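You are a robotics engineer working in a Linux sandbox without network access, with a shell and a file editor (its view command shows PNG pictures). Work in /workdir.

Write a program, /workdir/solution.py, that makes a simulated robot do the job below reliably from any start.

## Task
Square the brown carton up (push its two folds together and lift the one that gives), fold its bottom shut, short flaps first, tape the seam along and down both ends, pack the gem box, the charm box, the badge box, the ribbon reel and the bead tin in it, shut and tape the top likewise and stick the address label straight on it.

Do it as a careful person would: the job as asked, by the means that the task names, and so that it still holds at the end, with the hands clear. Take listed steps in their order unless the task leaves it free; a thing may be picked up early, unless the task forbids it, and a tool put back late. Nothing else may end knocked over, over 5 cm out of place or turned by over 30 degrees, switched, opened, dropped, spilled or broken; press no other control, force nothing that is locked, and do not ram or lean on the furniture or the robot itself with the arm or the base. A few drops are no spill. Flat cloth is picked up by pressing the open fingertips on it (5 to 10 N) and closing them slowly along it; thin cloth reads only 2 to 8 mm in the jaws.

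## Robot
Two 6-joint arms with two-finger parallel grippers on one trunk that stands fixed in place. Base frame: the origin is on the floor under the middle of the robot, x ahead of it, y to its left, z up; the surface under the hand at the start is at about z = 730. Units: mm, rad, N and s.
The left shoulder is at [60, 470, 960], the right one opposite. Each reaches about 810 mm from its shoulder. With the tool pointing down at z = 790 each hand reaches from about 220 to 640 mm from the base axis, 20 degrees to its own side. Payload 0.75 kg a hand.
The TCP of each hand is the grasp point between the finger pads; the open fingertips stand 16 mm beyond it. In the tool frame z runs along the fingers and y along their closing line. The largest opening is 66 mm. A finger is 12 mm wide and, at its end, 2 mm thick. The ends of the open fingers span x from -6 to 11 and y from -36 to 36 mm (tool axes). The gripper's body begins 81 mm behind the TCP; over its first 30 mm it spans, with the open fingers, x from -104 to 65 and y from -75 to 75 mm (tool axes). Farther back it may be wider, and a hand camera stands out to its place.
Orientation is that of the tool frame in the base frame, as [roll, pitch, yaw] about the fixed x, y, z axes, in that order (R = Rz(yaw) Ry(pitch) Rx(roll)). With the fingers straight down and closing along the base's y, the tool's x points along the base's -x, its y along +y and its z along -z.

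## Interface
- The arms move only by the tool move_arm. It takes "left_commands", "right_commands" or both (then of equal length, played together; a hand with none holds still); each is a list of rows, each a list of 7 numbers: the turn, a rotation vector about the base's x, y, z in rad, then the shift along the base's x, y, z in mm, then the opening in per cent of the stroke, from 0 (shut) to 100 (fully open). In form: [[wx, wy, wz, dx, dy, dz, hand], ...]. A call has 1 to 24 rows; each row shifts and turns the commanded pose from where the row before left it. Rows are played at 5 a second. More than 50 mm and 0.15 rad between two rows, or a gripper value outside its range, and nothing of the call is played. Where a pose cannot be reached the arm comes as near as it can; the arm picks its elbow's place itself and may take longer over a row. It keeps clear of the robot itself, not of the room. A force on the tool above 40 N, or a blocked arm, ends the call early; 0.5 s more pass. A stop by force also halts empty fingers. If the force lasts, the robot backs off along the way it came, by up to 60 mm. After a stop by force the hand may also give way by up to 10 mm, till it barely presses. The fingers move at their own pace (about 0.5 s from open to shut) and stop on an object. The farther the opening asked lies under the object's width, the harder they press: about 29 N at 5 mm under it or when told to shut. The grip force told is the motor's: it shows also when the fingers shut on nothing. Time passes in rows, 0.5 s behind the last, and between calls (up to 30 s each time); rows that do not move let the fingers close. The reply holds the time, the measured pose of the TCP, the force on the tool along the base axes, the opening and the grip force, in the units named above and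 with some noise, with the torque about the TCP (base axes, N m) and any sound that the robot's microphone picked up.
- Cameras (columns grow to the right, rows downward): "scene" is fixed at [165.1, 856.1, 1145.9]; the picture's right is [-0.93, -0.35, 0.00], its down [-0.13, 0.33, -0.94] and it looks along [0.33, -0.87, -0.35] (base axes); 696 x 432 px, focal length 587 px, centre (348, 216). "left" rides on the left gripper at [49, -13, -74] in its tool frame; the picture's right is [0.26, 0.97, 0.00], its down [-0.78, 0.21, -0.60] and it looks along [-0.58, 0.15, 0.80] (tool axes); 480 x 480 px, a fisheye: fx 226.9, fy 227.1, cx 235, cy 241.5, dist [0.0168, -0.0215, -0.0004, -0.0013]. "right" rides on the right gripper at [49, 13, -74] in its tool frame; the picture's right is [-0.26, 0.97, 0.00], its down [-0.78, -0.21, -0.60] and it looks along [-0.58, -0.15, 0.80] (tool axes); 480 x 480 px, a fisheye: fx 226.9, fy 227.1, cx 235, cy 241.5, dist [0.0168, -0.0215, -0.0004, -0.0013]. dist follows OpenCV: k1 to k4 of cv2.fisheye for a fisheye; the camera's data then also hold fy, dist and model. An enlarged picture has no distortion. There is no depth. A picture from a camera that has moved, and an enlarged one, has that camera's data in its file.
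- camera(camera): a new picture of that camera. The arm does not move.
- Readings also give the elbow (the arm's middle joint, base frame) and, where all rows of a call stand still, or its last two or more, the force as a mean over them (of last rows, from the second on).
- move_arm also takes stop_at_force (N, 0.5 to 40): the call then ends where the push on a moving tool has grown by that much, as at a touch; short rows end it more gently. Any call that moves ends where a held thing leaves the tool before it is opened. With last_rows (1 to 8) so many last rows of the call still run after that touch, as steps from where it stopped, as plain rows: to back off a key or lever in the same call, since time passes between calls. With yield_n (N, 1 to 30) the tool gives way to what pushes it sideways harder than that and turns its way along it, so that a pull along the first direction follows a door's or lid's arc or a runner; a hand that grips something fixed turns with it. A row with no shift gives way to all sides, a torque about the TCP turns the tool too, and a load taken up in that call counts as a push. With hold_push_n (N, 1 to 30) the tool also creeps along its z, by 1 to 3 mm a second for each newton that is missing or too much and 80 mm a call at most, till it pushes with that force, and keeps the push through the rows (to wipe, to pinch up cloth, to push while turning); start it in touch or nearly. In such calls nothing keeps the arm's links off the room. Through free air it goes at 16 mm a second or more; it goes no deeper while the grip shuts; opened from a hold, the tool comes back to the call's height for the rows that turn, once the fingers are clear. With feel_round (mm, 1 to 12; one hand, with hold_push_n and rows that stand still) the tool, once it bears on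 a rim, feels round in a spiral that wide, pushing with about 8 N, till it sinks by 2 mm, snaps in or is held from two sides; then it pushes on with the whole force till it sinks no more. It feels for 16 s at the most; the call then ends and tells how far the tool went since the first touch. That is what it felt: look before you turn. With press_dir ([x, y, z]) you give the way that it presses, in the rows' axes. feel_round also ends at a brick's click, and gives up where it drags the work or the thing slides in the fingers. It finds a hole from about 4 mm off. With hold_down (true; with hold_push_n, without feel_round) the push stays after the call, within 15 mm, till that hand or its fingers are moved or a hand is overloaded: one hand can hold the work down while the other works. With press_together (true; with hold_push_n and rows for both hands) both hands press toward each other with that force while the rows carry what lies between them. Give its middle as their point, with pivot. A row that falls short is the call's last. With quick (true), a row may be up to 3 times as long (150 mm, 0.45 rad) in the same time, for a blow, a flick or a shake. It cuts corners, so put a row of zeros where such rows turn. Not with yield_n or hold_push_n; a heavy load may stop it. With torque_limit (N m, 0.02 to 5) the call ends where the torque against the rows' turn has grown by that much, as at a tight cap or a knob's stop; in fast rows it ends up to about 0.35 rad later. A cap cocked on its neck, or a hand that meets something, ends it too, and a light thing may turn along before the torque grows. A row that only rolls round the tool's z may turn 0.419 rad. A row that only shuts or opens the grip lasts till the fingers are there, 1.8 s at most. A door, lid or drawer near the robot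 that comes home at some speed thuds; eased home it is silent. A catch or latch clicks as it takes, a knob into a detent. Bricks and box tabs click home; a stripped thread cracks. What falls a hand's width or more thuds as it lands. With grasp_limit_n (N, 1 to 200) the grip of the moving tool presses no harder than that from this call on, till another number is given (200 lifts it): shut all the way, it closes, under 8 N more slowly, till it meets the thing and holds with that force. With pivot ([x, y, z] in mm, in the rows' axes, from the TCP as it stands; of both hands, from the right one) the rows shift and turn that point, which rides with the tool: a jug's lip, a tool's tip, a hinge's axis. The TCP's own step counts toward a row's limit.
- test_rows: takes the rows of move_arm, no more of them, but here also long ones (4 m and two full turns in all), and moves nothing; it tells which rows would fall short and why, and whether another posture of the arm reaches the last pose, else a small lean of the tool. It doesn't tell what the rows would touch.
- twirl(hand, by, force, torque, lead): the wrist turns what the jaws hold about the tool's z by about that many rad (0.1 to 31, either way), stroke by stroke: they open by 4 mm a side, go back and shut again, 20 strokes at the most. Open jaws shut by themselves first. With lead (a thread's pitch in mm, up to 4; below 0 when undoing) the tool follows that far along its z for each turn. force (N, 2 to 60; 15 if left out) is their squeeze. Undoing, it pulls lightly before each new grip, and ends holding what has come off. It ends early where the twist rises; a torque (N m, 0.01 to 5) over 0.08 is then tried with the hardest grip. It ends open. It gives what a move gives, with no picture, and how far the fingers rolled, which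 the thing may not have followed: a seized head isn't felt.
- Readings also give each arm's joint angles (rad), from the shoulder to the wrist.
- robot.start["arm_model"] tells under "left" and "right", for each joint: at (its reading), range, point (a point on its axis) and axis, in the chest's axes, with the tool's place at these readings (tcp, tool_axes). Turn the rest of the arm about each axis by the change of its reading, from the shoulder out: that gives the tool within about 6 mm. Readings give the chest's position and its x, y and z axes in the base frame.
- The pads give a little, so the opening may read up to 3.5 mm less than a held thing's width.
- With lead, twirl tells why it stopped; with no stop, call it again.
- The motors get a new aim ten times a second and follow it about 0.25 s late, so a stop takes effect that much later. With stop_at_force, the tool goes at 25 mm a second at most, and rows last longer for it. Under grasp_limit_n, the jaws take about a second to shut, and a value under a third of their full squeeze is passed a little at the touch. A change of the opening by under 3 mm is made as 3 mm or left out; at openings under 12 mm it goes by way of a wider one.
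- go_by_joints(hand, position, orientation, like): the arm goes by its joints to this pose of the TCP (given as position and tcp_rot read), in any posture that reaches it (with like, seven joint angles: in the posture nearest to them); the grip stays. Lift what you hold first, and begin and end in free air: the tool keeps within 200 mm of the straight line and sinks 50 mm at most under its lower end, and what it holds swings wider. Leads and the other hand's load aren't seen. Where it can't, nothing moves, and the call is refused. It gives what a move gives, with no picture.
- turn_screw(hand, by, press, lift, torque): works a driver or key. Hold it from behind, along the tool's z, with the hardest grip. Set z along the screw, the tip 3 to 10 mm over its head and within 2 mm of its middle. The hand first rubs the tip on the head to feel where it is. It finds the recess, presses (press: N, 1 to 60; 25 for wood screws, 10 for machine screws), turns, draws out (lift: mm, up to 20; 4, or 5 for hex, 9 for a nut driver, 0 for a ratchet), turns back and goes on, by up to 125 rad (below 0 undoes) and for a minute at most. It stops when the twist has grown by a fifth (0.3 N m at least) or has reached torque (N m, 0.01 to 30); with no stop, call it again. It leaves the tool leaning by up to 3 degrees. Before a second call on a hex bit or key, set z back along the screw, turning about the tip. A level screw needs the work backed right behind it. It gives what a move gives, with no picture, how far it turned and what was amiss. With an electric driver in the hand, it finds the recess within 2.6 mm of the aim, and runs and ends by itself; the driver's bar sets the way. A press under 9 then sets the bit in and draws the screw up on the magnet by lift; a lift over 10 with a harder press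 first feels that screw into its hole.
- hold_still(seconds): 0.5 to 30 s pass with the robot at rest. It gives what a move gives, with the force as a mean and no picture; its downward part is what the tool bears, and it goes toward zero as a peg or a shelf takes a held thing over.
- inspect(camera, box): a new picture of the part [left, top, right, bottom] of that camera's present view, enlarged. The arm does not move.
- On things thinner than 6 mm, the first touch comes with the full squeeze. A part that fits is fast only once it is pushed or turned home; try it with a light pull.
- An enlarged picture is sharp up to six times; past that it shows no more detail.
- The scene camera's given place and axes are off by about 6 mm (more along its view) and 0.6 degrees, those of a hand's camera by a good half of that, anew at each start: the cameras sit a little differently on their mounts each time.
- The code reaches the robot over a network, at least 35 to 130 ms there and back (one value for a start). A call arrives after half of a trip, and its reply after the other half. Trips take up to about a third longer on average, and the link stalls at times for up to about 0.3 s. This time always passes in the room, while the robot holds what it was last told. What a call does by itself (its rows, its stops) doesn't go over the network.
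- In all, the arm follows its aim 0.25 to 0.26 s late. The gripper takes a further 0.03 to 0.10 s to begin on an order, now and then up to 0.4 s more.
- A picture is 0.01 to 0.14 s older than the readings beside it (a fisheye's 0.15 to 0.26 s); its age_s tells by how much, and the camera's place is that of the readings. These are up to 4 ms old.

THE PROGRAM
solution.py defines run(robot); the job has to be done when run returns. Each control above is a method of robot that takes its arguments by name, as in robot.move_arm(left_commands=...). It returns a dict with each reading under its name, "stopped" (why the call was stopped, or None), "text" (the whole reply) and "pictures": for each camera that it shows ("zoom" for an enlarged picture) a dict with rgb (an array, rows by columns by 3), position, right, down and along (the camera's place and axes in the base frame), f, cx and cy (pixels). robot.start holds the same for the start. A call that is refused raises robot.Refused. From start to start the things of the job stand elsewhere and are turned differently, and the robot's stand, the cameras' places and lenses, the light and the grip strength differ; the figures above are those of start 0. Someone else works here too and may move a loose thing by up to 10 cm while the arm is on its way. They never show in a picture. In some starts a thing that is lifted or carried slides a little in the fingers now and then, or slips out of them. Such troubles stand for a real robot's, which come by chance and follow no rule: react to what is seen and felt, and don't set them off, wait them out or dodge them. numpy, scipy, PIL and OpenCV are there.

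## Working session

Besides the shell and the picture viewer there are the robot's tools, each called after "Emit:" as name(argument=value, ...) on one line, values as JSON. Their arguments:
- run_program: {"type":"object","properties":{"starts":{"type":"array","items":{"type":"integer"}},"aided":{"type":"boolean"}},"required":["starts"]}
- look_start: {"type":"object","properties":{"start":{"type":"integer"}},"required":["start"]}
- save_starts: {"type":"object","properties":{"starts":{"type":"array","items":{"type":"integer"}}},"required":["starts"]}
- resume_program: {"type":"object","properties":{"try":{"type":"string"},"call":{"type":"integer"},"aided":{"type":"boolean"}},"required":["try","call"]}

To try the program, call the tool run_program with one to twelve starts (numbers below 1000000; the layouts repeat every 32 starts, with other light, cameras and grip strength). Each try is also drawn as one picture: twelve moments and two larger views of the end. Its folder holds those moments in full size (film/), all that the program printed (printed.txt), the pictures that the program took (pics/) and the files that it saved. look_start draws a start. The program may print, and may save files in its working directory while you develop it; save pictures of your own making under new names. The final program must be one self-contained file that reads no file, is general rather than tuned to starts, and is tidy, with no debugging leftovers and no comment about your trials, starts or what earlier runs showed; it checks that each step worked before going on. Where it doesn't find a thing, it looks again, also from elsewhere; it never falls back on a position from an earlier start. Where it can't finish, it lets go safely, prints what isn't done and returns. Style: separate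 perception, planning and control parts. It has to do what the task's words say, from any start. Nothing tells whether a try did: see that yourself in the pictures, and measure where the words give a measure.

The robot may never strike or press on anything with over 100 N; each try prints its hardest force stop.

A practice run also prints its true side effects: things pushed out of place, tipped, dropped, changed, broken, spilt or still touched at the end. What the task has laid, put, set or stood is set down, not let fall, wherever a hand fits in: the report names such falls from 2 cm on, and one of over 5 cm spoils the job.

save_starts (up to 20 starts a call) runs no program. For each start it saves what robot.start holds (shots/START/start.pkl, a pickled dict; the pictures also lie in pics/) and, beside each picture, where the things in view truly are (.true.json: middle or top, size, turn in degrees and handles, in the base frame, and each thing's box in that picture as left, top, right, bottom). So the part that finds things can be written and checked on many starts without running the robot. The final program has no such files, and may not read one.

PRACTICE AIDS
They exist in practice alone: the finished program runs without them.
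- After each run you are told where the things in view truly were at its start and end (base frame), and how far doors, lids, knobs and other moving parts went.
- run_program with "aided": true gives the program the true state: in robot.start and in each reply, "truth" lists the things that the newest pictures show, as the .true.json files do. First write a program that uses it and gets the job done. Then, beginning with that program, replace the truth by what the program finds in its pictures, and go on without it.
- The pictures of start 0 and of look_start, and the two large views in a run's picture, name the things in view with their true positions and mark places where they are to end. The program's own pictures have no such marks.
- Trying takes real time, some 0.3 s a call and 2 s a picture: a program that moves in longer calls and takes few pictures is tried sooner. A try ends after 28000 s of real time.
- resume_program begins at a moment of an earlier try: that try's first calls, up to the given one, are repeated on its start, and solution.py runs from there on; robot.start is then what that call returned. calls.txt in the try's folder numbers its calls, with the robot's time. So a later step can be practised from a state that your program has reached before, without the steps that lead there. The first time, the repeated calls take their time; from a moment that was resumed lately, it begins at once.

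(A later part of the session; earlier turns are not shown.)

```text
truly, at the end (base frame, mm): brown carton middle [391.0, -140.0, 777.0], turned 152.0 degrees; address label middle [415.0, -105.0, 825.0], turned 62.0 degrees; brown carton right top flap middle [363.0, -40.0, 819.0], turned to 90.2 degrees (shut 90.0, open 0.0); brown carton front top flap middle [409.0, -106.0, 823.0], turned to 90.3 degrees (shut 90.0, open 0.0); brown carton right wall middle [330.0, -21.0, 777.0], turned to 92.2 degrees (shut 90.0, open 0.0); brown carton back top flap middle [450.0, -40.0, 823.0], turned to 90.1 degrees (shut 90.0, open 0.0); brown carton back wall middle [468.0, -7.0, 777.0], turned to 87.8 degrees (shut 90.0, open 0.0); red tape gun middle [452.0, -330.0, 759.0], turned 1.0 degrees
truly, parts that move: brown carton back wall turns from 90 (shut) to 0 (open) degrees: 178 at the start, 45 to 178 on the way, 87.8 at the end; brown carton back bottom flap turns from 90 (shut) to 0 (open) degrees: 0 at the start, -2.5 to 90.4 on the way, 90 at the end; brown carton back top flap turns from 90 (shut) to 0 (open) degrees: 0 at the start, -0.1 to 90.4 on the way, 90.1 at the end; brown carton front bottom flap turns from 90 (shut) to 0 (open) degrees: 0 at the start, -2 to 90.4 on the way, 90 at the end; brown carton left wall turns from 90 (shut) to 0 (open) degrees: 2 at the start, 2 to 135 on the way, 92.2 at the end; brown carton left bottom flap turns from 90 (shut) to 0 (open) degrees: 0 at the start, 0 to 153.4 on the way, 89.7 at the end; brown carton front top flap turns from 90 (shut) to 0 (open) degrees: 0 at the start, -1.9 to 90.5 on the way, 90.3 at the end; brown carton left top flap turns from 90 (shut) to 0 (open) degrees: 0 at the start, 0 to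 156.5 on the way, 90 at the end
== survey 85 (cpu 11) [385  59  -6   2]
   table 729.5 E 241 gun [ 452.  -330.1] label [ 590.3 -507.4   23.8] shares [9.1 9.2 9.3 8.5 9.4 7.2 8.9 9.8]
== square 141 (cpu 4) [462  10  -4  92]
spot [425 -75 148 106  35  29  36  32  36  54  57  60  52  36]
== stand 162 (cpu 3) [427 -68 148  91]
   short [3.7 4.  0.8] [-7.8  4.4  0.6]
   gun 0.88 [ 7.3 -1.5 -4.9]
   tape + + + + + + + + + + + + -0 + +
   tape + + + + + + + + + + + + 0 + +
   gun 0.93 [-3.5 -0.4  2.6]
   tape + + + + + + + + + + + + + + +
== tape 361 (cpu 5) [424 -88 147  93]
turn [443.7 -43.4] 14.88
== turn 392 (cpu 1) [445 -40  69  88]
spot [405  45 135 109  51  22  52  55  39  53]
the badge box is not where it was; backing off
     at [451] pack_item:2436 take_item:2383 update:1901
spot [405  30 135 109  58  44]
== pack 621 (cpu 6) [400  36 135  87]
spot [425 -60 148 106  35  21  36  32  48  33  27  65]
   short [ 2.6  2.9 -1. ] [-2.2  4.6 -1.6]
   [654] STOP stopped in row 2 (right hand): the held thing left the tool <shut_carton:2352 fold_short_flaps:2164>
   gun 0.92 [-4.3 -0.3  2.2]
   tape + + + + + + + + + + + + + + +
== tape2 769 (cpu 3) [424 -72 151  88]
label -30.0 25.0 1
   label [-2.2 -1.6 -0.6 15.1] 0.74
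   label on top [-2.5 35.5 -0.3]
== label 844 (cpu 1) [431 -73 153  88]

start 132: the program ran to its end; ended at 1345 s after 842 calls; force stops 1, the hardest at 40 N; side effects: none; picture: runs/100_start132/film.png
truly, at the start (base frame, mm): brown carton middle [427.0, 111.0, 732.0], turned -94.0 degrees; gem box middle [463.0, 371.0, 744.0], turned 110.0 degrees; brown carton inside top [387.0, 113.0, 808.0], turned -94.0 degrees; charm box middle [310.0, 347.0, 745.0], turned -115.0 degrees; badge box middle [704.0, 374.0, 742.0], turned 48.0 degrees; ribbon reel middle [297.0, 439.0, 744.0], turned 98.0 degrees; address label middle [407.0, -413.0, 805.0], turned -87.0 degrees; brown carton back bottom flap middle [333.0, -34.0, 741.0], turned to 0.0 degrees (shut 90.0, open 0.0); brown carton back wall middle [417.0, -39.0, 741.0], turned to 178.0 degrees (shut 90.0, open 0.0); brown carton back top flap middle [501.0, -44.0, 741.0], turned to 0.0 degrees (shut 90.0, open 0.0); brown carton front bottom flap middle [343.0, 116.0, 732.0], turned to 0.0 degrees (shut 90.0, open 0.0); brown carton left bottom flap middle [349.0, 151.0, 738.0], turned to 0.0 degrees (shut 90.0, open 0.0); brown carton left wall middle [429.0, 146.0, 738.0], turned to 2.0 degrees (shut 90.0, open 0.0); brown carton front top flap middle [510.0, 105.0, 732.0], turned to 0.0 degrees (shut 90.0, open 0.0); red tape gun middle [449.0, -231.0, 759.0], turned 2.0 degrees; brown carton left top flap middle [509.0, 140.0, 738.0], turned to 0.0 degrees (shut 90.0, open 0.0)
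truly, at the end (base frame, mm): brown carton middle [436.0, -109.0, 777.0], turned 166.0 degrees; address label middle [453.0, -68.0, 825.0], turned 76.0 degrees; brown carton right top flap middle [386.0, -19.0, 815.0], turned to 95.8 degrees (shut 90.0, open 0.0); brown carton front top flap middle [445.0, -72.0, 823.0], turned to 90.4 degrees (shut 90.0, open 0.0); brown carton back top flap middle [470.0, 1.0, 823.0], turned to 90.2 degrees (shut 90.0, open 0.0); brown carton right wall middle [349.0, -8.0, 777.0], turned to 92.3 degrees (shut 90.0, open 0.0); red tape gun middle [455.0, -233.0, 759.0], turned 2.0 degrees; brown carton back wall middle [480.0, 38.0, 777.0], turned to 87.7 degrees (shut 90.0, open 0.0); label feeder middle [433.0, -412.0, 767.0], turned -87.0 degrees; carton leaflet middle [723.0, 77.0, 863.0], turned -92.0 degrees
truly, parts that move: brown carton back bottom flap turns from 90 (shut) to 0 (open) degrees: 0 at the start, -2.4 to 90.5 on the way, 90.1 at the end; brown carton back wall turns from 90 (shut) to 0 (open) degrees: 178 at the start, 45 to 178 on the way, 87.7 at the end; brown carton back top flap turns from 90 (shut) to 0 (open) degrees: 0 at the start, -2.6 to 90.4 on the way, 90.2 at the end; brown carton front bottom flap turns from 90 (shut) to 0 (open) degrees: 0 at the start, -1.7 to 90.5 on the way, 90 at the end; brown carton left bottom flap turns from 90 (shut) to 0 (open) degrees: 0 at the start, 0 to 154.7 on the way, 89.7 at the end; brown carton left wall turns from 90 (shut) to 0 (open) degrees: 2 at the start, 2 to 96.1 on the way, 92.3 at the end; brown carton front top flap turns from 90 (shut) to 0 (open) degrees: 0 at the start, 0 to 90.6 on the way, 90.4 at the end; brown carton left top flap turns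 from 90 (shut) to 0 (open) degrees: 0 at the start, 0 to 153.8 on the way, 90.4 at the end
== survey 85 (cpu 14) [424 113  -3   2]
   table 732.2 E 239 gun [ 451.  -228.4] label [ 410.7 -412.2    3.8] shares [ 7.8  9.5  9.8  8.8 10.   9.5  8.5  9.8]
== square 141 (cpu 4) [482 154  -5  90]
spot [365 -30 156  48  24  24  32  39  37  73  58  57  20  35]
== stand 163 (cpu 5) [362 -29 157  85]
   short [6.1 5.6 1.7] [-9.6  3.7  1. ]
   [174] STOP stopped in row 1 (right hand): the held thing left the tool <shut_carton:2352 fold_short_flaps:2164>
   gun 0.92 [-3.4  0.   4. ]
   tape + + + + + + + + + + + + + 10 11
== tape 285 (cpu 3) [371 -39 154  92]
turn [391.  -23.7] 14.53
== turn 317 (cpu 6) [392 -25  50  89]
spot [405  45 135 111  64  23  53  55  39  54]
   [385] STOP stopped in row 4 (left hand): the force on the tool passed its limit at 40 N (the readings are from after the stop) <pack:2446 pack_item:2436 take_item:2389>
a move ended early; backing off
     at [385] pack_item:2436 take_item:2389 move:1687
the carton was moved; backing off
     at [423] pack_item:2438 put_in:2408
== pack 576 (cpu 6) [365   4 135  84]
spot [415 -15 152  98  19  13  32  28  20  34  35  69]
   short [ 2.6  3.6 -1.1] [-7.3  1.8  1.9]
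a long flap catches on the short ones; backing off
     at [628] shut_carton:2355 fold_long_flaps:2207
spot [415 -15 152  98  19  13  32  28  20  34  35  69]
   short [ 1.5 -4.4 -6.3] [ 5.9 -5.3 13.5]
   short [ 1.6  0.  -3.6] [ 0.7 -6.1 17. ]
   short [ 0.3 -2.8 -4.3] [2.1 0.3 2.3]
   gun 0.88 [-1.8 -0.1  0.4]
   tape + + + + + + + + + + + + + 6 6
== tape2 782 (cpu 19) [454 -31 166  88]
label -40.0 40 1
   label [-4.5 -1.2 -0.5 12.5] 0.91
the right hand cannot reach its place; backing off
     at [822] stick_label:2522 lay_label:2507 draw_off:2475 move:1679
   label on top [-3.4 33.   0.2]
== label 842 (cpu 2) [458 -32 167  88]

start 134: the program ran to its end; ended at 1184 s after 755 calls; force stops 0; side effects: none; picture: runs/100_start134/film.png
truly, at the start (base frame, mm): brown carton middle [410.0, 80.0, 732.0], turned -90.0 degrees; gem box middle [299.0, 367.0, 744.0], turned -98.0 degrees; brown carton inside top [370.0, 80.0, 808.0], turned -90.0 degrees; charm box middle [442.0, 356.0, 745.0], turned -160.0 degrees; badge box middle [472.0, 459.0, 742.0], turned -96.0 degrees; ribbon reel middle [456.0, 235.0, 744.0], turned 127.0 degrees; bead tin middle [530.0, 365.0, 743.0], turned -54.0 degrees; address label middle [465.0, -440.0, 805.0], turned -90.0 degrees; brown carton back bottom flap middle [326.0, -70.0, 741.0], turned to 0.0 degrees (shut 90.0, open 0.0); brown carton front bottom flap middle [326.0, 80.0, 732.0], turned to 0.0 degrees (shut 90.0, open 0.0); brown carton left bottom flap middle [330.0, 115.0, 738.0], turned to 0.0 degrees (shut 90.0, open 0.0); brown carton back wall middle [410.0, -70.0, 741.0], turned to 178.0 degrees (shut 90.0, open 0.0); brown carton left wall middle [410.0, 115.0, 738.0], turned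 to 2.0 degrees (shut 90.0, open 0.0); brown carton back top flap middle [494.0, -70.0, 741.0], turned to 0.0 degrees (shut 90.0, open 0.0); brown carton front top flap middle [494.0, 80.0, 732.0], turned to 0.0 degrees (shut 90.0, open 0.0); brown carton left top flap middle [490.0, 115.0, 738.0], turned to 0.0 degrees (shut 90.0, open 0.0)
truly, at the end (base frame, mm): brown carton middle [463.0, -7.0, 777.0], turned -31.0 degrees; address label middle [409.0, -101.0, 826.0], turned 59.0 degrees; brown carton left top flap middle [356.0, -33.0, 819.0], turned to 90.0 degrees (shut 90.0, open 0.0); brown carton back top flap middle [397.0, -102.0, 823.0], turned to 90.3 degrees (shut 90.0, open 0.0); brown carton back wall middle [377.0, -134.0, 777.0], turned to 87.7 degrees (shut 90.0, open 0.0); brown carton left wall middle [324.0, -12.0, 777.0], turned to 92.3 degrees (shut 90.0, open 0.0); brown carton front top flap middle [443.0, -39.0, 823.0], turned to 90.2 degrees (shut 90.0, open 0.0); red tape gun middle [453.0, -282.0, 759.0], turned 1.0 degrees; label feeder middle [491.0, -440.0, 767.0], turned -90.0 degrees; carton leaflet middle [727.0, 5.0, 863.0], turned -90.0 degrees
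truly, parts that move: brown carton back bottom flap turns from 90 (shut) to 0 (open) degrees: 0 at the start, -1.9 to 90.4 on the way, 90 at the end; brown carton front bottom flap turns from 90 (shut) to 0 (open) degrees: 0 at the start, -1.7 to 90.4 on the way, 90 at the end; brown carton left bottom flap turns from 90 (shut) to 0 (open) degrees: 0 at the start, 0 to 153.1 on the way, 89.8 at the end; brown carton back wall turns from 90 (shut) to 0 (open) degrees: 178 at the start, 45.8 to 178 on the way, 87.7 at the end; brown carton left wall turns from 90 (shut) to 0 (open) degrees: 2 at the start, 2 to 134.2 on the way, 92.3 at the end; brown carton back top flap turns from 90 (shut) to 0 (open) degrees: 0 at the start, -1.9 to 90.4 on the way, 90.3 at the end; brown carton front top flap turns from 90 (shut) to 0 (open) degrees: 0 at the start, -0.8 to 90.4 on the way, 90.2 at the end; brown carton left top flap turns from 90 (shut) to 0 (open) degrees: 0 at the start, 0 to 157.5 on the way, 90 at the end
== survey 85 (cpu 12) [409  81   0   2]
   table 728.9 E 239 gun [ 448.5 -278.8] label [ 464.8 -438.8   -0. ] shares [9.2 9.  9.8 9.8 9.9 9.8 9.6 9.8]
== square 138 (cpu 4) [472  79 -12  89]
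spot [415 -60 152  98  25  41  35  50  27  63  61  83  38  37]
== stand 161 (cpu 2) [410 -52 153  83]
   short [2.7 3.8 1.5] [-6.4  3.6  0.7]
   [170] STOP stopped in row 1 (right hand): the held thing left the tool <shut_carton:2352 fold_short_flaps:2164>
   gun 0.78 [-12.7  -0.5  10.2]
   tape + + + + + + + + + + + + + 9 9
== tape 285 (cpu 3) [411 -62 149  93]
turn [431.1 -17.4] 17.61
== turn 316 (cpu 1) [431 -15  71  88]
spot [405  45 135 111  65  22  52  54  39  53]
the badge box is not where it was; backing off
     at [375] pack_item:2436 take_item:2383 update:1901
== pack 534 (cpu 5) [406  50 135  87]
spot [425 -60 148 108  21  21  35  31  48  32  27  64]
   short [ 4.   4.2 -0.7] [-3.   1.   2.1]
   [570] STOP stopped in row 3 (left hand): the held thing left the tool <shut_carton:2352 fold_short_flaps:2164>
   gun 0.83 [-5.9 -0.6  6. ]
   tape + + + + + + + + + + + + + + +
== tape2 683 (cpu 3) [419 -70 149  88]
label -10.0 30.0 1
   label [-1.1  1.8  1.  18.3] 0.92
   label on top [-6.3 32.   0.6]
== label 755 (cpu 1) [419 -70 148  88]

start 137: the program ran to its end; ended at 1234 s after 740 calls; force stops 0; side effects: none; picture: runs/100_start137/film.png
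truly, at the start (base frame, mm): brown carton middle [352.0, 102.0, 732.0], turned -85.0 degrees; gem box middle [604.0, 423.0, 744.0], turned -27.0 degrees; brown carton inside top [313.0, 99.0, 808.0], turned -85.0 degrees; charm box middle [321.0, 440.0, 745.0], turned -134.0 degrees; badge box middle [311.0, 325.0, 742.0], turned 103.0 degrees; ribbon reel middle [488.0, 322.0, 744.0], turned 100.0 degrees; bead tin middle [476.0, 444.0, 743.0], turned -26.0 degrees; address label middle [414.0, -429.0, 805.0], turned -99.0 degrees; brown carton back bottom flap middle [281.0, -54.0, 741.0], turned to 0.0 degrees (shut 90.0, open 0.0); brown carton back wall middle [365.0, -47.0, 741.0], turned to 178.0 degrees (shut 90.0, open 0.0); brown carton front bottom flap middle [269.0, 95.0, 732.0], turned to 0.0 degrees (shut 90.0, open 0.0); brown carton left bottom flap middle [270.0, 131.0, 738.0], turned to 0.0 degrees (shut 90.0, open 0.0); brown carton left wall middle [349.0, 137.0, 738.0], turned to 2.0 degrees (shut 90.0, open 0.0); brown carton back top flap middle [448.0, -40.0, 741.0], turned to 0.0 degrees (shut 90.0, open 0.0); brown carton front top flap middle [436.0, 109.0, 732.0], turned to 0.0 degrees (shut 90.0, open 0.0); brown carton left top flap middle [429.0, 144.0, 738.0], turned to 0.0 degrees (shut 90.0, open 0.0)
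truly, at the end (base frame, mm): brown carton middle [372.0, -123.0, 777.0], turned 151.0 degrees; address label middle [397.0, -85.0, 825.0], turned 62.0 degrees; brown carton front top flap middle [390.0, -90.0, 823.0], turned to 90.3 degrees (shut 90.0, open 0.0); brown carton right top flap middle [345.0, -22.0, 819.0], turned to 90.1 degrees (shut 90.0, open 0.0); brown carton left top flap middle [475.0, -91.0, 819.0], turned to 90.0 degrees (shut 90.0, open 0.0); brown carton back top flap middle [430.0, -23.0, 823.0], turned to 90.2 degrees (shut 90.0, open 0.0); brown carton right wall middle [312.0, -3.0, 777.0], turned to 91.1 degrees (shut 90.0, open 0.0); red tape gun middle [458.0, -268.0, 759.0], turned 1.0 degrees; brown carton back wall middle [449.0, 10.0, 777.0], turned to 88.9 degrees (shut 90.0, open 0.0); label feeder middle [439.0, -433.0, 767.0], turned -99.0 degrees
truly, parts that move: brown carton back bottom flap turns from 90 (shut) to 0 (open) degrees: 0 at the start, -1.6 to 90.8 on the way, 90 at the end; brown carton back wall turns from 90 (shut) to 0 (open) degrees: 178 at the start, 45.7 to 178 on the way, 88.9 at the end; brown carton front bottom flap turns from 90 (shut) to 0 (open) degrees: 0 at the start, -0.6 to 90.6 on the way, 90 at the end; brown carton left bottom flap turns from 90 (shut) to 0 (open) degrees: 0 at the start, 0 to 157.5 on the way, 89.7 at the end; brown carton left wall turns from 90 (shut) to 0 (open) degrees: 2 at the start, 2 to 134.3 on the way, 91.1 at the end; brown carton back top flap turns from 90 (shut) to 0 (open) degrees: 0 at the start, -1.8 to 90.5 on the way, 90.2 at the end; brown carton front top flap turns from 90 (shut) to 0 (open) degrees: 0 at the start, -1.8 to 90.5 on the way, 90.3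 at the end; brown carton left top flap turns from 90 (shut) to 0 (open) degrees: 0 at the start, 0 to 155.9 on the way, 90 at the end
== survey 85 (cpu 13) [357 100   5   2]
   table 730.3 E 243 gun [ 450.2 -282.7] label [ 414.  -431.3   -9.5] shares [8.6 9.  9.4 9.4 9.7 9.1 8.8 9.5]
== square 154 (cpu 5) [463 118  -3  90]
spot [415 -60 152  94  20  41  19  49  26  63  61  83  38  36]
== stand 176 (cpu 10) [420 -61 151  91]
   short [ 2.7  2.1 -1. ] [-5.   3.6  0.4]
   [187] STOP stopped in row 1 (left hand): the held thing left the tool <shut_carton:2352 fold_short_flaps:2164>
   gun 0.9 [-3.  -0.5  4.6]
   tape + + + + + + + + + + + + + + 11
== tape 301 (cpu 3) [414 -73 149  92]
turn [434.1 -27.8] 15.39
== turn 334 (cpu 1) [434 -24  70  89]
spot [405  45 135 107  34  22  52  55  39  53]
== pack 518 (cpu 4) [408  46 135  88]
spot [415 -45 148  94  20  16  19  26  40  30  26  73]
   short [ 0.5  2.8 -0.8] [-4.5  1.7  1. ]
   [554] STOP stopped in row 2 (left hand): the held thing left the tool <shut_carton:2352 fold_short_flaps:2164>
   gun 0.85 [-4.5 -0.1  8. ]
   tape + + + + + + + + + + + + + + +
== tape2 669 (cpu 8) [414 -59 151  89]
label -20.0 35.0 1
   label [-3.7  0.3  0.  15.5] 0.89
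   label on top [-1.2 31.6  0.3]
== label 740 (cpu 2) [414 -59 151  89]

start 138: the program ran to its end; ended at 1248 s after 737 calls; force stops 0; side effects: none; picture: runs/100_start138/film.png
truly, at the start (base frame, mm): brown carton middle [441.0, 167.0, 732.0], turned -91.0 degrees; gem box middle [373.0, 451.0, 744.0], turned 99.0 degrees; brown carton inside top [401.0, 168.0, 808.0], turned -91.0 degrees; charm box middle [493.0, 551.0, 745.0], turned -12.0 degrees; badge box middle [591.0, 493.0, 742.0], turned -174.0 degrees; ribbon reel middle [337.0, 330.0, 744.0], turned -76.0 degrees; bead tin middle [476.0, 433.0, 743.0], turned -14.0 degrees; address label middle [505.0, -348.0, 805.0], turned -72.0 degrees; brown carton back bottom flap middle [353.0, 19.0, 741.0], turned to 0.0 degrees (shut 90.0, open 0.0); brown carton back wall middle [437.0, 17.0, 741.0], turned to 178.0 degrees (shut 90.0, open 0.0); brown carton front bottom flap middle [357.0, 169.0, 732.0], turned to 0.0 degrees (shut 90.0, open 0.0); brown carton left bottom flap middle [362.0, 204.0, 738.0], turned to 0.0 degrees (shut 90.0, open 0.0); brown carton left wall middle [442.0, 202.0, 738.0], turned to 2.0 degrees (shut 90.0, open 0.0); brown carton back top flap middle [521.0, 15.0, 741.0], turned to 0.0 degrees (shut 90.0, open 0.0); red tape gun middle [449.0, -181.0, 759.0], turned 2.0 degrees; brown carton front top flap middle [524.0, 165.0, 732.0], turned to 0.0 degrees (shut 90.0, open 0.0)
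truly, at the end (base frame, mm): brown carton middle [370.0, -83.0, 777.0], turned 155.0 degrees; address label middle [394.0, -46.0, 825.0], turned 65.0 degrees; brown carton right top flap middle [337.0, 16.0, 818.0], turned to 92.4 degrees (shut 90.0, open 0.0); brown carton front top flap middle [386.0, -48.0, 823.0], turned to 90.4 degrees (shut 90.0, open 0.0); brown carton back top flap middle [422.0, 20.0, 823.0], turned to 90.3 degrees (shut 90.0, open 0.0); brown carton right wall middle [302.0, 33.0, 777.0], turned to 91.3 degrees (shut 90.0, open 0.0); brown carton back wall middle [438.0, 55.0, 777.0], turned to 88.7 degrees (shut 90.0, open 0.0); brown carton left top flap middle [471.0, -44.0, 819.0], turned to 90.9 degrees (shut 90.0, open 0.0); red tape gun middle [453.0, -200.0, 759.0], turned 1.0 degrees; label feeder middle [530.0, -339.0, 767.0], turned -72.0 degrees; carton leaflet middle [725.0, 107.0, 863.0], turned -91.0 degrees
truly, parts that move: brown carton back bottom flap turns from 90 (shut) to 0 (open) degrees: 0 at the start, -1.5 to 90.4 on the way, 90 at the end; brown carton back wall turns from 90 (shut) to 0 (open) degrees: 178 at the start, 46.6 to 178 on the way, 88.7 at the end; brown carton front bottom flap turns from 90 (shut) to 0 (open) degrees: 0 at the start, -1.8 to 90.5 on the way, 90 at the end; brown carton left bottom flap turns from 90 (shut) to 0 (open) degrees: 0 at the start, -0.3 to 156.3 on the way, 89.7 at the end; brown carton left wall turns from 90 (shut) to 0 (open) degrees: 2 at the start, 2 to 94.1 on the way, 91.3 at the end; brown carton back top flap turns from 90 (shut) to 0 (open) degrees: 0 at the start, -3.7 to 90.5 on the way, 90.3 at the end; brown carton front top flap turns from 90 (shut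) to 0 (open) degrees: 0 at the start, 0 to 90.6 on the way, 90.4 at the end; brown carton left top flap turns from 90 (shut) to 0 (open) degrees: 0 at the start, 0 to 155.1 on the way, 90.9 at the end
== survey 85 (cpu 11) [450 168  -2   2]
   table 727.2 E 249 gun [ 458.7 -179.5] label [ 514.  -347.    17.9] shares [9.1 9.2 7.9 8.4 8.7 9.5 9.7 9.6]
== square 139 (cpu 4) [484 166  -8  89]
spot [355 -15 156  28  15  14  21  30  37  64  54  54  14  31]
== stand 176 (cpu 14) [360 -14 155  82]
   short [2.8 2.9 0.3] [-8.4  2.8  1.2]
   gun 0.78 [-1.9 -1.3  3.8]
   tape + + + + + + + + + + + + + + +
== tape 295 (cpu 5) [358 -24 150  91]
turn [397.8 -39.2] 14.53
== turn 328 (cpu 14) [401 -41  50  90]
spot [405  45 135 101  58  22  51  54  39  53]
the charm box is not where it was; backing off
     at [485] pack_item:2436 take_item:2383 update:1901
== pack 535 (cpu 5) [408  47 135  88]
spot [405   0 152  78   7   8  48  23  19  31  32  67]
   short [ 4.4  3.8 -2.5] [-5.2  2.9  1.4]
   [567] STOP stopped in row 1 (left hand): the held thing left the tool <shut_carton:2352 fold_short_flaps:2164>
   gun 0.79 [-1.7 -1.3  3. ]
   tape + + + + + + + + + + + + + 10 10
== tape2 678 (cpu 10) [415 -13 155  89]
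label -20.0 25.0 1
   label [-2.5  0.7  0.  15.4] 0.92
the right hand cannot reach its place; backing off
     at [716] stick_label:2522 lay_label:2507 draw_off:2475 move:1679
   label on top [-4.9 34.6  0. ]
== label 737 (cpu 2) [413 -13 155  90]

start 139: the program ran to its end; ended at 1122 s after 691 calls; force stops 0; side effects: none; picture: runs/100_start139/film.png
truly, at the start (base frame, mm): brown carton middle [495.0, 28.0, 732.0], turned -93.0 degrees; gem box middle [385.0, 216.0, 744.0], turned 175.0 degrees; brown carton inside top [455.0, 30.0, 808.0], turned -93.0 degrees; charm box middle [494.0, 231.0, 745.0], turned 77.0 degrees; badge box middle [403.0, 356.0, 742.0], turned 177.0 degrees; ribbon reel middle [588.0, 197.0, 744.0], turned -126.0 degrees; bead tin middle [618.0, 304.0, 743.0], turned -9.0 degrees; address label middle [571.0, -505.0, 805.0], turned -79.0 degrees; brown carton back bottom flap middle [403.0, -117.0, 741.0], turned to 0.0 degrees (shut 90.0, open 0.0); brown carton right bottom flap middle [405.0, -153.0, 734.0], turned to -0.0 degrees (shut 90.0, open 0.0); brown carton front bottom flap middle [411.0, 32.0, 732.0], turned to 0.0 degrees (shut 90.0, open 0.0); brown carton back wall middle [487.0, -122.0, 741.0], turned to 178.0 degrees (shut 90.0, open 0.0); brown carton left bottom flap middle [417.0, 67.0, 738.0], turned to 0.0 degrees (shut 90.0, open 0.0); brown carton right wall middle [485.0, -157.0, 734.0], turned to 2.0 degrees (shut 90.0, open 0.0); brown carton left wall middle [497.0, 63.0, 738.0], turned to 2.0 degrees (shut 90.0, open 0.0); brown carton back top flap middle [571.0, -126.0, 741.0], turned to 0.0 degrees (shut 90.0, open 0.0)
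truly, at the end (base frame, mm): brown carton middle [462.0, -8.0, 777.0], turned -29.0 degrees; address label middle [414.0, -106.0, 825.0], turned 61.0 degrees; brown carton left top flap middle [359.0, -40.0, 819.0], turned to 90.0 degrees (shut 90.0, open 0.0); brown carton back top flap middle [404.0, -108.0, 823.0], turned to 90.3 degrees (shut 90.0, open 0.0); brown carton back wall middle [386.0, -142.0, 777.0], turned to 89.0 degrees (shut 90.0, open 0.0); brown carton left wall middle [326.0, -21.0, 777.0], turned to 91.0 degrees (shut 90.0, open 0.0); brown carton front top flap middle [444.0, -42.0, 823.0], turned to 90.3 degrees (shut 90.0, open 0.0); brown carton right top flap middle [489.0, -110.0, 819.0], turned to 90.0 degrees (shut 90.0, open 0.0); brown carton right wall middle [522.0, -129.0, 777.0], turned to 91.0 degrees (shut 90.0, open 0.0); red tape gun middle [499.0, -335.0, 759.0], turned 2.0 degrees; label feeder middle [597.0, -500.0, 767.0], turned -79.0 degrees
truly, parts that move: brown carton back bottom flap turns from 90 (shut) to 0 (open) degrees: 0 at the start, -2.1 to 90.4 on the way, 90 at the end; brown carton right bottom flap turns from 90 (shut) to 0 (open) degrees: -0 at the start, -0 to 153.6 on the way, 89.7 at the end; brown carton front bottom flap turns from 90 (shut) to 0 (open) degrees: 0 at the start, -2 to 90.4 on the way, 90 at the end; brown carton back wall turns from 90 (shut) to 0 (open) degrees: 178 at the start, 45.8 to 178 on the way, 89 at the end; brown carton left bottom flap turns from 90 (shut) to 0 (open) degrees: 0 at the start, -1.5 to 153.1 on the way, 89.7 at the end; brown carton right wall turns from 90 (shut) to 0 (open) degrees: 2 at the start, 2 to 134.2 on the way, 91 at the end; brown carton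 left wall turns from 90 (shut) to 0 (open) degrees: 2 at the start, 2 to 95.4 on the way, 91 at the end; brown carton back top flap turns from 90 (shut) to 0 (open) degrees: 0 at the start, -1.8 to 90.4 on the way, 90.3 at the end
== survey 85 (cpu 13) [500  31  -3   2]
   table 727.3 E 297 gun [ 505.9 -328.5] label [ 577.5 -502.9   10.6] shares [ 8.6  9.2  9.7  8.4 10.  10.   9.6  9.9]
== square 126 (cpu 2) [505  29  -3  90]
spot [425 -75 148  50  70  30  26  33  36  53  56  60  48  37]
== stand 150 (cpu 1) [440 -84 149  81]
   short [2.6 4.  0.4] [-7.3  4.   0.9]
   gun 0.97 [ 0.9 -1.1 -0.2]
   tape + + + + + + + + + + + + + 8 9
== tape 263 (cpu 3) [ 428 -104  147   92]
turn [448.1 -58.6] 14.11
== turn 294 (cpu 2) [447 -57  70  89]
spot [375  30 142  23  35  20  50  61  38  62  14]
== pack 479 (cpu 18) [378  31 142  89]
spot [425 -60 148  50  84  19  26  29  48  32  26  64]
   short [ 3.6  3.1 -1.5] [-3.8  1.9 -0.7]
   gun 0.84 [-5.  -0.8  1.8]
   tape + + + + + + + + + + + + + + +
== tape2 619 (cpu 14) [430 -73 151  89]
label -20.0 25.0 1
   label [-0.6  1.3  1.2 17.6] 0.93
   label on top [-6.  32.3  0.1]
== label 691 (cpu 1) [430 -73 151  89]

start 140: the program ran to its end; ended at 1346 s after 826 calls; force stops 0; side effects: none; picture: runs/100_start140/film.png
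truly, at the start (base frame, mm): brown carton middle [385.0, 105.0, 732.0], turned -90.0 degrees; gem box middle [451.0, 353.0, 744.0], turned 0.0 degrees; brown carton inside top [345.0, 105.0, 808.0], turned -90.0 degrees; charm box middle [318.0, 367.0, 745.0], turned -172.0 degrees; badge box middle [319.0, 457.0, 742.0], turned 173.0 degrees; ribbon reel middle [573.0, 270.0, 744.0], turned -140.0 degrees; bead tin middle [436.0, 457.0, 743.0], turned -86.0 degrees; address label middle [563.0, -411.0, 805.0], turned -61.0 degrees; brown carton back bottom flap middle [302.0, -45.0, 741.0], turned to 0.0 degrees (shut 90.0, open 0.0); brown carton back wall middle [385.0, -45.0, 741.0], turned to 178.0 degrees (shut 90.0, open 0.0); brown carton front bottom flap middle [301.0, 105.0, 732.0], turned to 0.0 degrees (shut 90.0, open 0.0); brown carton left bottom flap middle [305.0, 140.0, 738.0], turned to 0.0 degrees (shut 90.0, open 0.0); brown carton left wall middle [385.0, 140.0, 738.0], turned to 2.0 degrees (shut 90.0, open 0.0); brown carton back top flap middle [469.0, -45.0, 741.0], turned to 0.0 degrees (shut 90.0, open 0.0); brown carton front top flap middle [469.0, 105.0, 732.0], turned to 0.0 degrees (shut 90.0, open 0.0); brown carton left top flap middle [465.0, 140.0, 738.0], turned to 0.0 degrees (shut 90.0, open 0.0)
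truly, at the end (base frame, mm): brown carton middle [381.0, -98.0, 777.0], turned 158.0 degrees; address label middle [403.0, -57.0, 826.0], turned 68.0 degrees; brown carton front top flap middle [395.0, -63.0, 823.0], turned to 90.5 degrees (shut 90.0, open 0.0); brown carton right top flap middle [341.0, 1.0, 817.0], turned to 92.5 degrees (shut 90.0, open 0.0); brown carton back top flap middle [424.0, 9.0, 823.0], turned to 90.4 degrees (shut 90.0, open 0.0); brown carton right wall middle [306.0, 15.0, 777.0], turned to 89.9 degrees (shut 90.0, open 0.0); brown carton left top flap middle [478.0, -54.0, 818.0], turned to 92.4 degrees (shut 90.0, open 0.0); brown carton back wall middle [438.0, 45.0, 777.0], turned to 90.1 degrees (shut 90.0, open 0.0); red tape gun middle [450.0, -235.0, 759.0], turned 1.0 degrees; label feeder middle [586.0, -398.0, 767.0], turned -61.0 degrees; carton leaflet middle [734.0, 7.0, 863.0], turned -90.0 degrees
truly, parts that move: brown carton back bottom flap turns from 90 (shut) to 0 (open) degrees: 0 at the start, -1.6 to 90.5 on the way, 90 at the end; brown carton back wall turns from 90 (shut) to 0 (open) degrees: 178 at the start, 45.6 to 178 on the way, 90.1 at the end; brown carton front bottom flap turns from 90 (shut) to 0 (open) degrees: 0 at the start, -1.5 to 90.5 on the way, 90 at the end; brown carton left bottom flap turns from 90 (shut) to 0 (open) degrees: 0 at the start, 0 to 152.8 on the way, 89.7 at the end; brown carton left wall turns from 90 (shut) to 0 (open) degrees: 2 at the start, 2 to 134.4 on the way, 89.9 at the end; brown carton back top flap turns from 90 (shut) to 0 (open) degrees: 0 at the start, -4.3 to 90.7 on the way, 90.4 at the end; brown carton front top flap turns from 90 (shut) to 0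 (open) degrees: 0 at the start, -0.6 to 90.7 on the way, 90.5 at the end; brown carton left top flap turns from 90 (shut) to 0 (open) degrees: 0 at the start, 0 to 155.3 on the way, 92.4 at the end
== survey 85 (cpu 14) [386 101   0   2]
   table 729.8 E 241 gun [ 445.6 -234.6] label [ 557.4 -416.6   28. ] shares [ 9.3  9.3  9.1  9.3  9.8  9.2  9.9 10. ]
== square 140 (cpu 4) [471 123 -12  90]
spot [375 -30 156  56  24  24  57  44  31  70  59  59  27  36]
== stand 163 (cpu 4) [365 -24 157  83]
   short [ 2.7  3.  -0.1] [-6.6  3.   0.8]
   gun 0.96 [-2.9 -1.   1.7]
   tape + + + + + + + + + + + -0 -1 9 11
   tape + + + + + + + + + + + -0 -0 11 11
   gun 0.97 [ 0.7 -1.4 -0.7]
   tape + + + + + + + + + + + + + 7 8
== tape 367 (cpu 5) [367 -44 160  89]
turn [407.3   1. ] 3.51
== turn 398 (cpu 15) [408   2  51  91]
spot [405  45 135 109  77  22  52  55  39  53]
the gem box is not where it was; backing off
     at [424] pack_item:2436 take_item:2383 update:1901
== pack 615 (cpu 5) [405  49 135  90]
spot [415 -15 152  96  26  13  62  26  20  33  34  69]
   short [ 2.8  2.3 -0.2] [-4.4  2.2 -0. ]
   [649] STOP stopped in row 3 (left hand): the held thing left the tool <shut_carton:2352 fold_short_flaps:2164>
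   gun 0.96 [ 4.5 -1.  -2.8]
   tape + + + + + + + + + + + + + + +
== tape2 762 (cpu 10) [409 -31 158  90]
label -20.0 25.0 1
   label [-2.1  0.4 -0.1 16.5] 0.97
the right hand cannot reach its place; backing off
     at [801] stick_label:2522 lay_label:2507 draw_off:2475 move:1679
   [806] STOP right hand out of reach, approached as far as the arm can: row 4 (row 4: joint 5 at its end (1 is at the shoulder); short by 15.0  <>
   label on top [-4.8 30.4  0.5]
== label 826 (cpu 2) [409 -31 157  90]

start 148: the program ran to its end; ended at 1256 s after 758 calls; force stops 0; side effects: none; picture: runs/100_start148/film.png
truly, at the start (base frame, mm): gem box middle [492.0, 360.0, 744.0], turned -70.0 degrees; brown carton inside top [457.0, 153.0, 808.0], turned -91.0 degrees; charm box middle [395.0, 319.0, 745.0], turned 142.0 degrees; badge box middle [442.0, 476.0, 742.0], turned 62.0 degrees; ribbon reel middle [616.0, 470.0, 744.0], turned 37.0 degrees; bead tin middle [610.0, 352.0, 743.0], turned -42.0 degrees; address label middle [619.0, -339.0, 805.0], turned -115.0 degrees; brown carton back bottom flap middle [411.0, 4.0, 741.0], turned to 0.0 degrees (shut 90.0, open 0.0); brown carton back wall middle [495.0, 3.0, 741.0], turned to 178.0 degrees (shut 90.0, open 0.0); brown carton front bottom flap middle [413.0, 154.0, 732.0], turned to 0.0 degrees (shut 90.0, open 0.0); brown carton left bottom flap middle [417.0, 189.0, 738.0], turned to 0.0 degrees (shut 90.0, open 0.0); brown carton left wall middle [497.0, 188.0, 738.0], turned to 2.0 degrees (shut 90.0, open 0.0); brown carton back top flap middle [579.0, 2.0, 741.0], turned to 0.0 degrees (shut 90.0, open 0.0); red tape gun middle [549.0, -181.0, 759.0], turned 2.0 degrees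; brown carton left top flap middle [577.0, 187.0, 738.0], turned to 0.0 degrees (shut 90.0, open 0.0); brown carton front top flap middle [580.0, 152.0, 732.0], turned to 0.0 degrees (shut 90.0, open 0.0)
truly, at the end (base frame, mm): brown carton middle [476.0, 28.0, 777.0], turned -26.0 degrees; address label middle [430.0, -71.0, 825.0], turned 64.0 degrees; brown carton left top flap middle [372.0, -8.0, 819.0], turned to 90.0 degrees (shut 90.0, open 0.0); brown carton back top flap middle [419.0, -72.0, 823.0], turned to 90.3 degrees (shut 90.0, open 0.0); brown carton back wall middle [402.0, -107.0, 777.0], turned to 87.7 degrees (shut 90.0, open 0.0); brown carton left wall middle [339.0, 10.0, 777.0], turned to 92.3 degrees (shut 90.0, open 0.0); brown carton front top flap middle [459.0, -6.0, 823.0], turned to 90.2 degrees (shut 90.0, open 0.0); brown carton back bottom flap middle [419.0, -72.0, 732.0], turned to 90.0 degrees (shut 90.0, open 0.0); red tape gun middle [556.0, -203.0, 759.0], turned 2.0 degrees; label feeder middle [643.0, -350.0, 767.0], turned -116.0 degrees
truly, parts that move: brown carton back bottom flap turns from 90 (shut) to 0 (open) degrees: 0 at the start, -2.6 to 90.4 on the way, 90 at the end; brown carton back wall turns from 90 (shut) to 0 (open) degrees: 178 at the start, 46.4 to 178 on the way, 87.7 at the end; brown carton front bottom flap turns from 90 (shut) to 0 (open) degrees: 0 at the start, -1.8 to 90.4 on the way, 90 at the end; brown carton left bottom flap turns from 90 (shut) to 0 (open) degrees: 0 at the start, 0 to 166.5 on the way, 89.8 at the end; brown carton left wall turns from 90 (shut) to 0 (open) degrees: 2 at the start, 2 to 133.6 on the way, 92.3 at the end; brown carton back top flap turns from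 90 (shut) to 0 (open) degrees: 0 at the start, -1.9 to 90.4 on the way, 90.3 at the end; brown carton left top flap turns from 90 (shut) to 0 (open) degrees: 0 at the start, 0 to 155 on the way, 90 at the end; brown carton front top flap turns from 90 (shut) to 0 (open) degrees: 0 at the start, -0.2 to 90.4 on the way, 90.2 at the end
== survey 85 (cpu 13) [503 155   0   2]
   table 733.6 E 349 gun [ 556.7 -177.8] label [ 627.2 -336.3  -25. ] shares [8.2 9.4 9.7 9.5 9.7 9.1 8.8 9.7]
== square 128 (cpu 2) [507 156  -1  88]
spot [425 -30 152  -2  29  12 -11  66   1  55  67  87  45  42]
== stand 182 (cpu 16) [425 -28 153  84]
spot [425 -30 152  -2  29  12 -11  66   1  55  67  87  45  42]
   short [3.6 5.  1. ] [-10.3   2.7   3.7]
   [206] STOP stopped in row 2 (left hand): the held thing left the tool <shut_carton:2352 fold_short_flaps:2164>
spot [445 -15 148  18  35  10  13  36  69  80  62  42]
   gun 0.92 [ 2.2 -1.  -0.2]
   tape + + + + + + + + + + + + + 8 9
== tape 331 (cpu 23) [445 -32 153  92]
turn [465.2  13.5] 16.45
== turn 364 (cpu 1) [464  17  70  88]
spot [435  60 128  31  66  24  54  47  38  35]
== pack 550 (cpu 4) [438  58 127  86]
spot [445 -30 148  18  32  15   9  49  14  24  36  67]
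   short [ 4.4  3.8 -0. ] [-7.9  2.6  2.6]
   [580] STOP stopped in row 3 (left hand): the held thing left the tool <shut_carton:2352 fold_short_flaps:2164>
   gun 0.91 [ 3.9 -1.7 -1.9]
   tape + + + + + + + + + + + + + + 11
== tape2 688 (cpu 6) [445 -38 154  87]
label -30.0 40 1
   label [ 3.3 -1.9 -0.6 15.9] 0.85
   label on top [-5.1 32.7  0. ]
== label 758 (cpu 2) [446 -37 154  88]

start 154: the program ran to its end; ended at 1350 s after 823 calls; force stops 0; side effects: none; picture: runs/100_start154/film.png
truly, at the start (base frame, mm): brown carton middle [402.0, 189.0, 732.0], turned -74.0 degrees; gem box middle [371.0, 394.0, 744.0], turned 31.0 degrees; brown carton inside top [364.0, 179.0, 808.0], turned -74.0 degrees; charm box middle [478.0, 531.0, 745.0], turned 27.0 degrees; badge box middle [501.0, 394.0, 742.0], turned -144.0 degrees; ribbon reel middle [292.0, 517.0, 744.0], turned -20.0 degrees; bead tin middle [581.0, 527.0, 743.0], turned 2.0 degrees; address label middle [548.0, -354.0, 805.0], turned -65.0 degrees; brown carton back bottom flap middle [362.0, 22.0, 741.0], turned to 0.0 degrees (shut 90.0, open 0.0); brown carton right bottom flap middle [375.0, -10.0, 734.0], turned to -0.0 degrees (shut 90.0, open 0.0); brown carton front bottom flap middle [321.0, 167.0, 732.0], turned to 0.0 degrees (shut 90.0, open 0.0); brown carton back wall middle [442.0, 45.0, 741.0], turned to 178.0 degrees (shut 90.0, open 0.0); brown carton right wall middle [452.0, 11.0, 734.0], turned to 2.0 degrees (shut 90.0, open 0.0); brown carton left bottom flap middle [315.0, 201.0, 738.0], turned to 0.0 degrees (shut 90.0, open 0.0); brown carton left wall middle [392.0, 223.0, 738.0], turned to 2.0 degrees (shut 90.0, open 0.0); brown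 carton back top flap middle [523.0, 68.0, 741.0], turned to 0.0 degrees (shut 90.0, open 0.0)
truly, at the end (base frame, mm): brown carton middle [434.0, 61.0, 777.0], turned -27.0 degrees; address label middle [391.0, -38.0, 825.0], turned 62.0 degrees; brown carton left top flap middle [333.0, 27.0, 819.0], turned to 90.6 degrees (shut 90.0, open 0.0); brown carton back top flap middle [381.0, -41.0, 823.0], turned to 90.4 degrees (shut 90.0, open 0.0); brown carton left wall middle [299.0, 44.0, 777.0], turned to 89.8 degrees (shut 90.0, open 0.0); brown carton front top flap middle [416.0, 27.0, 823.0], turned to 90.3 degrees (shut 90.0, open 0.0); brown carton back wall middle [363.0, -75.0, 777.0], turned to 90.2 degrees (shut 90.0, open 0.0); brown carton right top flap middle [464.0, -41.0, 819.0], turned to 90.6 degrees (shut 90.0, open 0.0); brown carton right wall middle [498.0, -59.0, 777.0], turned to 89.8 degrees (shut 90.0, open 0.0); red tape gun middle [455.0, -199.0, 759.0], turned 2.0 degrees; label feeder middle [572.0, -343.0, 767.0], turned -65.0 degrees
truly, parts that move: brown carton back bottom flap turns from 90 (shut) to 0 (open) degrees: 0 at the start, -1.7 to 90.5 on the way, 90 at the end; brown carton right bottom flap turns from 90 (shut) to 0 (open) degrees: -0 at the start, -0.1 to 154.6 on the way, 89.7 at the end; brown carton front bottom flap turns from 90 (shut) to 0 (open) degrees: 0 at the start, -1.9 to 90.5 on the way, 90 at the end; brown carton back wall turns from 90 (shut) to 0 (open) degrees: 178 at the start, 45.4 to 178 on the way, 90.2 at the end; brown carton right wall turns from 90 (shut) to 0 (open) degrees: 2 at the start, 2 to 134.6 on the way, 89.8 at the end; brown carton left bottom flap turns from 90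 (shut) to 0 (open) degrees: 0 at the start, 0 to 154.9 on the way, 89.7 at the end; brown carton left wall turns from 90 (shut) to 0 (open) degrees: 2 at the start, 2 to 93.7 on the way, 89.8 at the end; brown carton back top flap turns from 90 (shut) to 0 (open) degrees: 0 at the start, -0.2 to 90.4 on the way, 90.4 at the end
== survey 85 (cpu 13) [405 188  15   2]
   table 729.2 E 243 gun [ 449.5 -183.1] label [ 547.  -357.9   24.2] shares [ 9.5  8.9  9.6  9.6 10.   9.9 10.  10. ]
== square 142 (cpu 4) [465 174  -4  89]
spot [355 -15 156  34  10  14  16  30  36  66  55  54  14  37]
== stand 161 (cpu 12) [358 -12 155  90]
   short [ 1.8  1.6 -0.3] [-5.7  1.8  2.7]
   [170] STOP stopped in row 1 (left hand): the held thing left the tool <shut_carton:2352 fold_short_flaps:2164>
   gun 0.94 [ 0.8 -1.3  1.2]
   tape + + + + + + + + + + + 0 -0 10 10
   tape + + + + + + + + + + + 1 1 11 11
   gun 0.95 [ 0.9 -0.5  0.7]
   tape + + + + + + + + + + + + + 7 7
== tape 368 (cpu 8) [363 -37 160  90]
turn [402.7   7.6] 1.4
== turn 399 (cpu 15) [400   6  49  91]
spot [405  45 135 107  53  22  52  55  39  53]
the badge box was moved; backing off
     at [459] pack_item:2436 take_item:2384
== pack 608 (cpu 5) [404  46 134  90]
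spot [405   0 152  84   7   8  64  25  19  31  33  67]
   short [ 3.2  2.6 -1.7] [-4.3  3.2 -1.6]
   [640] STOP stopped in row 2 (left hand): the held thing left the tool <shut_carton:2352 fold_short_flaps:2164>
   gun 0.97 [-1.9 -0.5  3.8]
   tape + + + + + + + + + + + + + + +
== tape2 752 (cpu 9) [400 -10 152  90]
label -20.0 25.0 1
   label [ 2.3  3.1  2.2 18.8] 0.97
   label on top [-6.8 30.9 -0.1]
== label 823 (cpu 2) [400  -9 152  90]

start 157: the program ran to its end; ended at 1664 s after 926 calls; force stops 0; side effects: none; picture: runs/100_start157/film.png
truly, at the start (base frame, mm): brown carton middle [464.0, 43.0, 732.0], turned -84.0 degrees; gem box middle [414.0, 327.0, 744.0], turned 179.0 degrees; brown carton inside top [424.0, 39.0, 808.0], turned -84.0 degrees; charm box middle [351.0, 424.0, 745.0], turned -157.0 degrees; badge box middle [332.0, 242.0, 742.0], turned 9.0 degrees; ribbon reel middle [558.0, 435.0, 744.0], turned 151.0 degrees; bead tin middle [460.0, 453.0, 743.0], turned -152.0 degrees; address label middle [398.0, -436.0, 805.0], turned -88.0 degrees; brown carton left bottom flap middle [380.0, 69.0, 738.0], turned to 0.0 degrees (shut 90.0, open 0.0); brown carton front bottom flap middle [380.0, 34.0, 732.0], turned to 0.0 degrees (shut 90.0, open 0.0); brown carton back bottom flap middle [396.0, -115.0, 741.0], turned to 0.0 degrees (shut 90.0, open 0.0); brown carton left wall middle [460.0, 78.0, 738.0], turned to 2.0 degrees (shut 90.0, open 0.0); brown carton back wall middle [479.0, -106.0, 741.0], turned to 178.0 degrees (shut 90.0, open 0.0); brown carton left top flap middle [539.0, 86.0, 738.0], turned to 0.0 degrees (shut 90.0, open 0.0); brown carton front top flap middle [547.0, 51.0, 732.0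], turned to 0.0 degrees (shut 90.0, open 0.0); brown carton back top flap middle [562.0, -98.0, 741.0], turned to 0.0 degrees (shut 90.0, open 0.0)
truly, at the end (base frame, mm): brown carton middle [373.0, -126.0, 777.0], turned 149.0 degrees; address label middle [404.0, -92.0, 825.0], turned 59.0 degrees; brown carton right top flap middle [351.0, -25.0, 819.0], turned to 90.2 degrees (shut 90.0, open 0.0); brown carton front top flap middle [393.0, -94.0, 823.0], turned to 90.3 degrees (shut 90.0, open 0.0); brown carton right wall middle [319.0, -5.0, 777.0], turned to 92.1 degrees (shut 90.0, open 0.0); brown carton back top flap middle [437.0, -30.0, 823.0], turned to 90.1 degrees (shut 90.0, open 0.0); brown carton left top flap middle [479.0, -98.0, 819.0], turned to 90.0 degrees (shut 90.0, open 0.0); brown carton back wall middle [457.0, 3.0, 777.0], turned to 87.9 degrees (shut 90.0, open 0.0); red tape gun middle [453.0, -267.0, 759.0], turned 1.0 degrees; brown carton left wall middle [511.0, -119.0, 777.0], turned to 92.1 degrees (shut 90.0, open 0.0); label feeder middle [424.0, -435.0, 767.0], turned -88.0 degrees; carton leaflet middle [680.0, 130.0, 863.0], turned -80.0 degrees
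truly, parts that move: brown carton left bottom flap turns from 90 (shut) to 0 (open) degrees: 0 at the start, -1.1 to 153.1 on the way, 89.7 at the end; brown carton front bottom flap turns from 90 (shut) to 0 (open) degrees: 0 at the start, -0.7 to 90.4 on the way, 90 at the end; brown carton back bottom flap turns from 90 (shut) to 0 (open) degrees: 0 at the start, -1.6 to 90.6 on the way, 90 at the end; brown carton left wall turns from 90 (shut) to 0 (open) degrees: 2 at the start, 2 to 135 on the way, 92.1 at the end; brown carton back wall turns from 90 (shut) to 0 (open) degrees: 178 at the start, 45 to 178 on the way, 87.9 at the end; brown carton left top flap turns from 90 (shut) to 0 (open) degrees: 0 at the start, 0 to 156.5 on the way, 90 at the end; brown carton front top flap turns from 90 (shut) to 0 (open) degrees: 0 at the start, -3 to 90.5 on the way, 90.3 at the end; brown carton back top flap turns from 90 (shut) to 0 (open) degrees: 0 at the start, 0 to 90.4 on the way, 90.1 at the end
== survey 85 (cpu 12) [468  37   5   2]
   table 730.4 E 245 gun [ 450.  -286.2] label [ 397.3 -441.1    1.1] shares [ 9.4  9.3  9.1  9.7 10.   9.5  9.3  7.9]
== square 185 (cpu 7) [464  95   6  91]
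INJECT
   gun now [ 446.1 -321.6   19.8  729.2]
spot [415 -60 152  92  20  41 -19  49  26  63  61  83  38  37]
== stand 226 (cpu 28) [419 -61 151  91]
spot [415 -60 152  92  20  41 -19  49  26  63  61  83  38  37]
   short [ 0.9  1.8 -1.3] [-7.1  4.  -0.3]
spot [415 -60 148  92  24  46 -19  51  56  76  49  37]
drag gun
the right hand cannot reach its place; backing off
     at [281] take_gun:2250 drag_gun:2233 move:1679
drag gun
the right hand cannot reach its place; backing off
     at [289] take_gun:2250 drag_gun:2233 move:1679
drag gun
   [298] STOP right hand out of reach, approached as far as the arm can: row 3 (row 3: the arm can't take that pose from this posture; short by  <shut_carton:2356 tape_seam:2283 take_gun:2250 drag_gun:2233>
a move ended early; backing off
     at [298] take_gun:2250 drag_gun:2233 move:1687
drag gun
the right hand cannot reach its place; backing off
     at [307] take_gun:2250 drag_gun:2233 move:1679
the right hand cannot reach its place; backing off
     at [311] shut_carton:2356 tape_seam:2283 persist:1998 take_gun:2250 drag_gun:2233 move:1679
spot [415 -60 148  92  24  46 -19  51  56  76  49  37]
drag gun
   [359] STOP right hand out of reach, approached as far as the arm can: row 7 (row 7: joint 6 at its end (1 is at the shoulder); short by 7.0 m <shut_carton:2356 tape_seam:2283 take_gun:2250 drag_gun:2233>
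the right hand cannot reach its place; backing off
     at [360] take_gun:2250 drag_gun:2235 move:1679
drag gun
   gun 0.89 [ 2.7 -1.8 -1.3]
   tape + + + + + + + + + + + + + 8 8
== tape 444 (cpu 76) [420 -78 149  93]
turn [439.7 -33.2] 13.58
== turn 476 (cpu 1) [439 -29  70  88]
spot [390  45 142  90  37  25  53  62  42  63]
spot [330 -60 112  30  21  30  21]
spot [405  30 135 105  34  49  27]
== pack 699 (cpu 32) [408  29 135  85]
spot [415 -60 148  92  20  17  19  26  45  34  25  68]
   short [ 4.4  3.4 -2.5] [-3.8  2.1 -0.6]
   [734] STOP stopped in row 3 (right hand): the held thing left the tool <shut_carton:2352 fold_short_flaps:2164>
   gun 0.93 [-3.9 -0.9  5.6]
   tape + + + + + + + + + + + + + 12 +
== tape2 851 (cpu 9) [419 -68 149  88]
label -40.0 45 1
   label [-1.8 -1.8 -0.6 14.8] 0.82
   label on top [-5.8 31.4 -0.4]
== label 926 (cpu 1) [418 -67 148  88]
```

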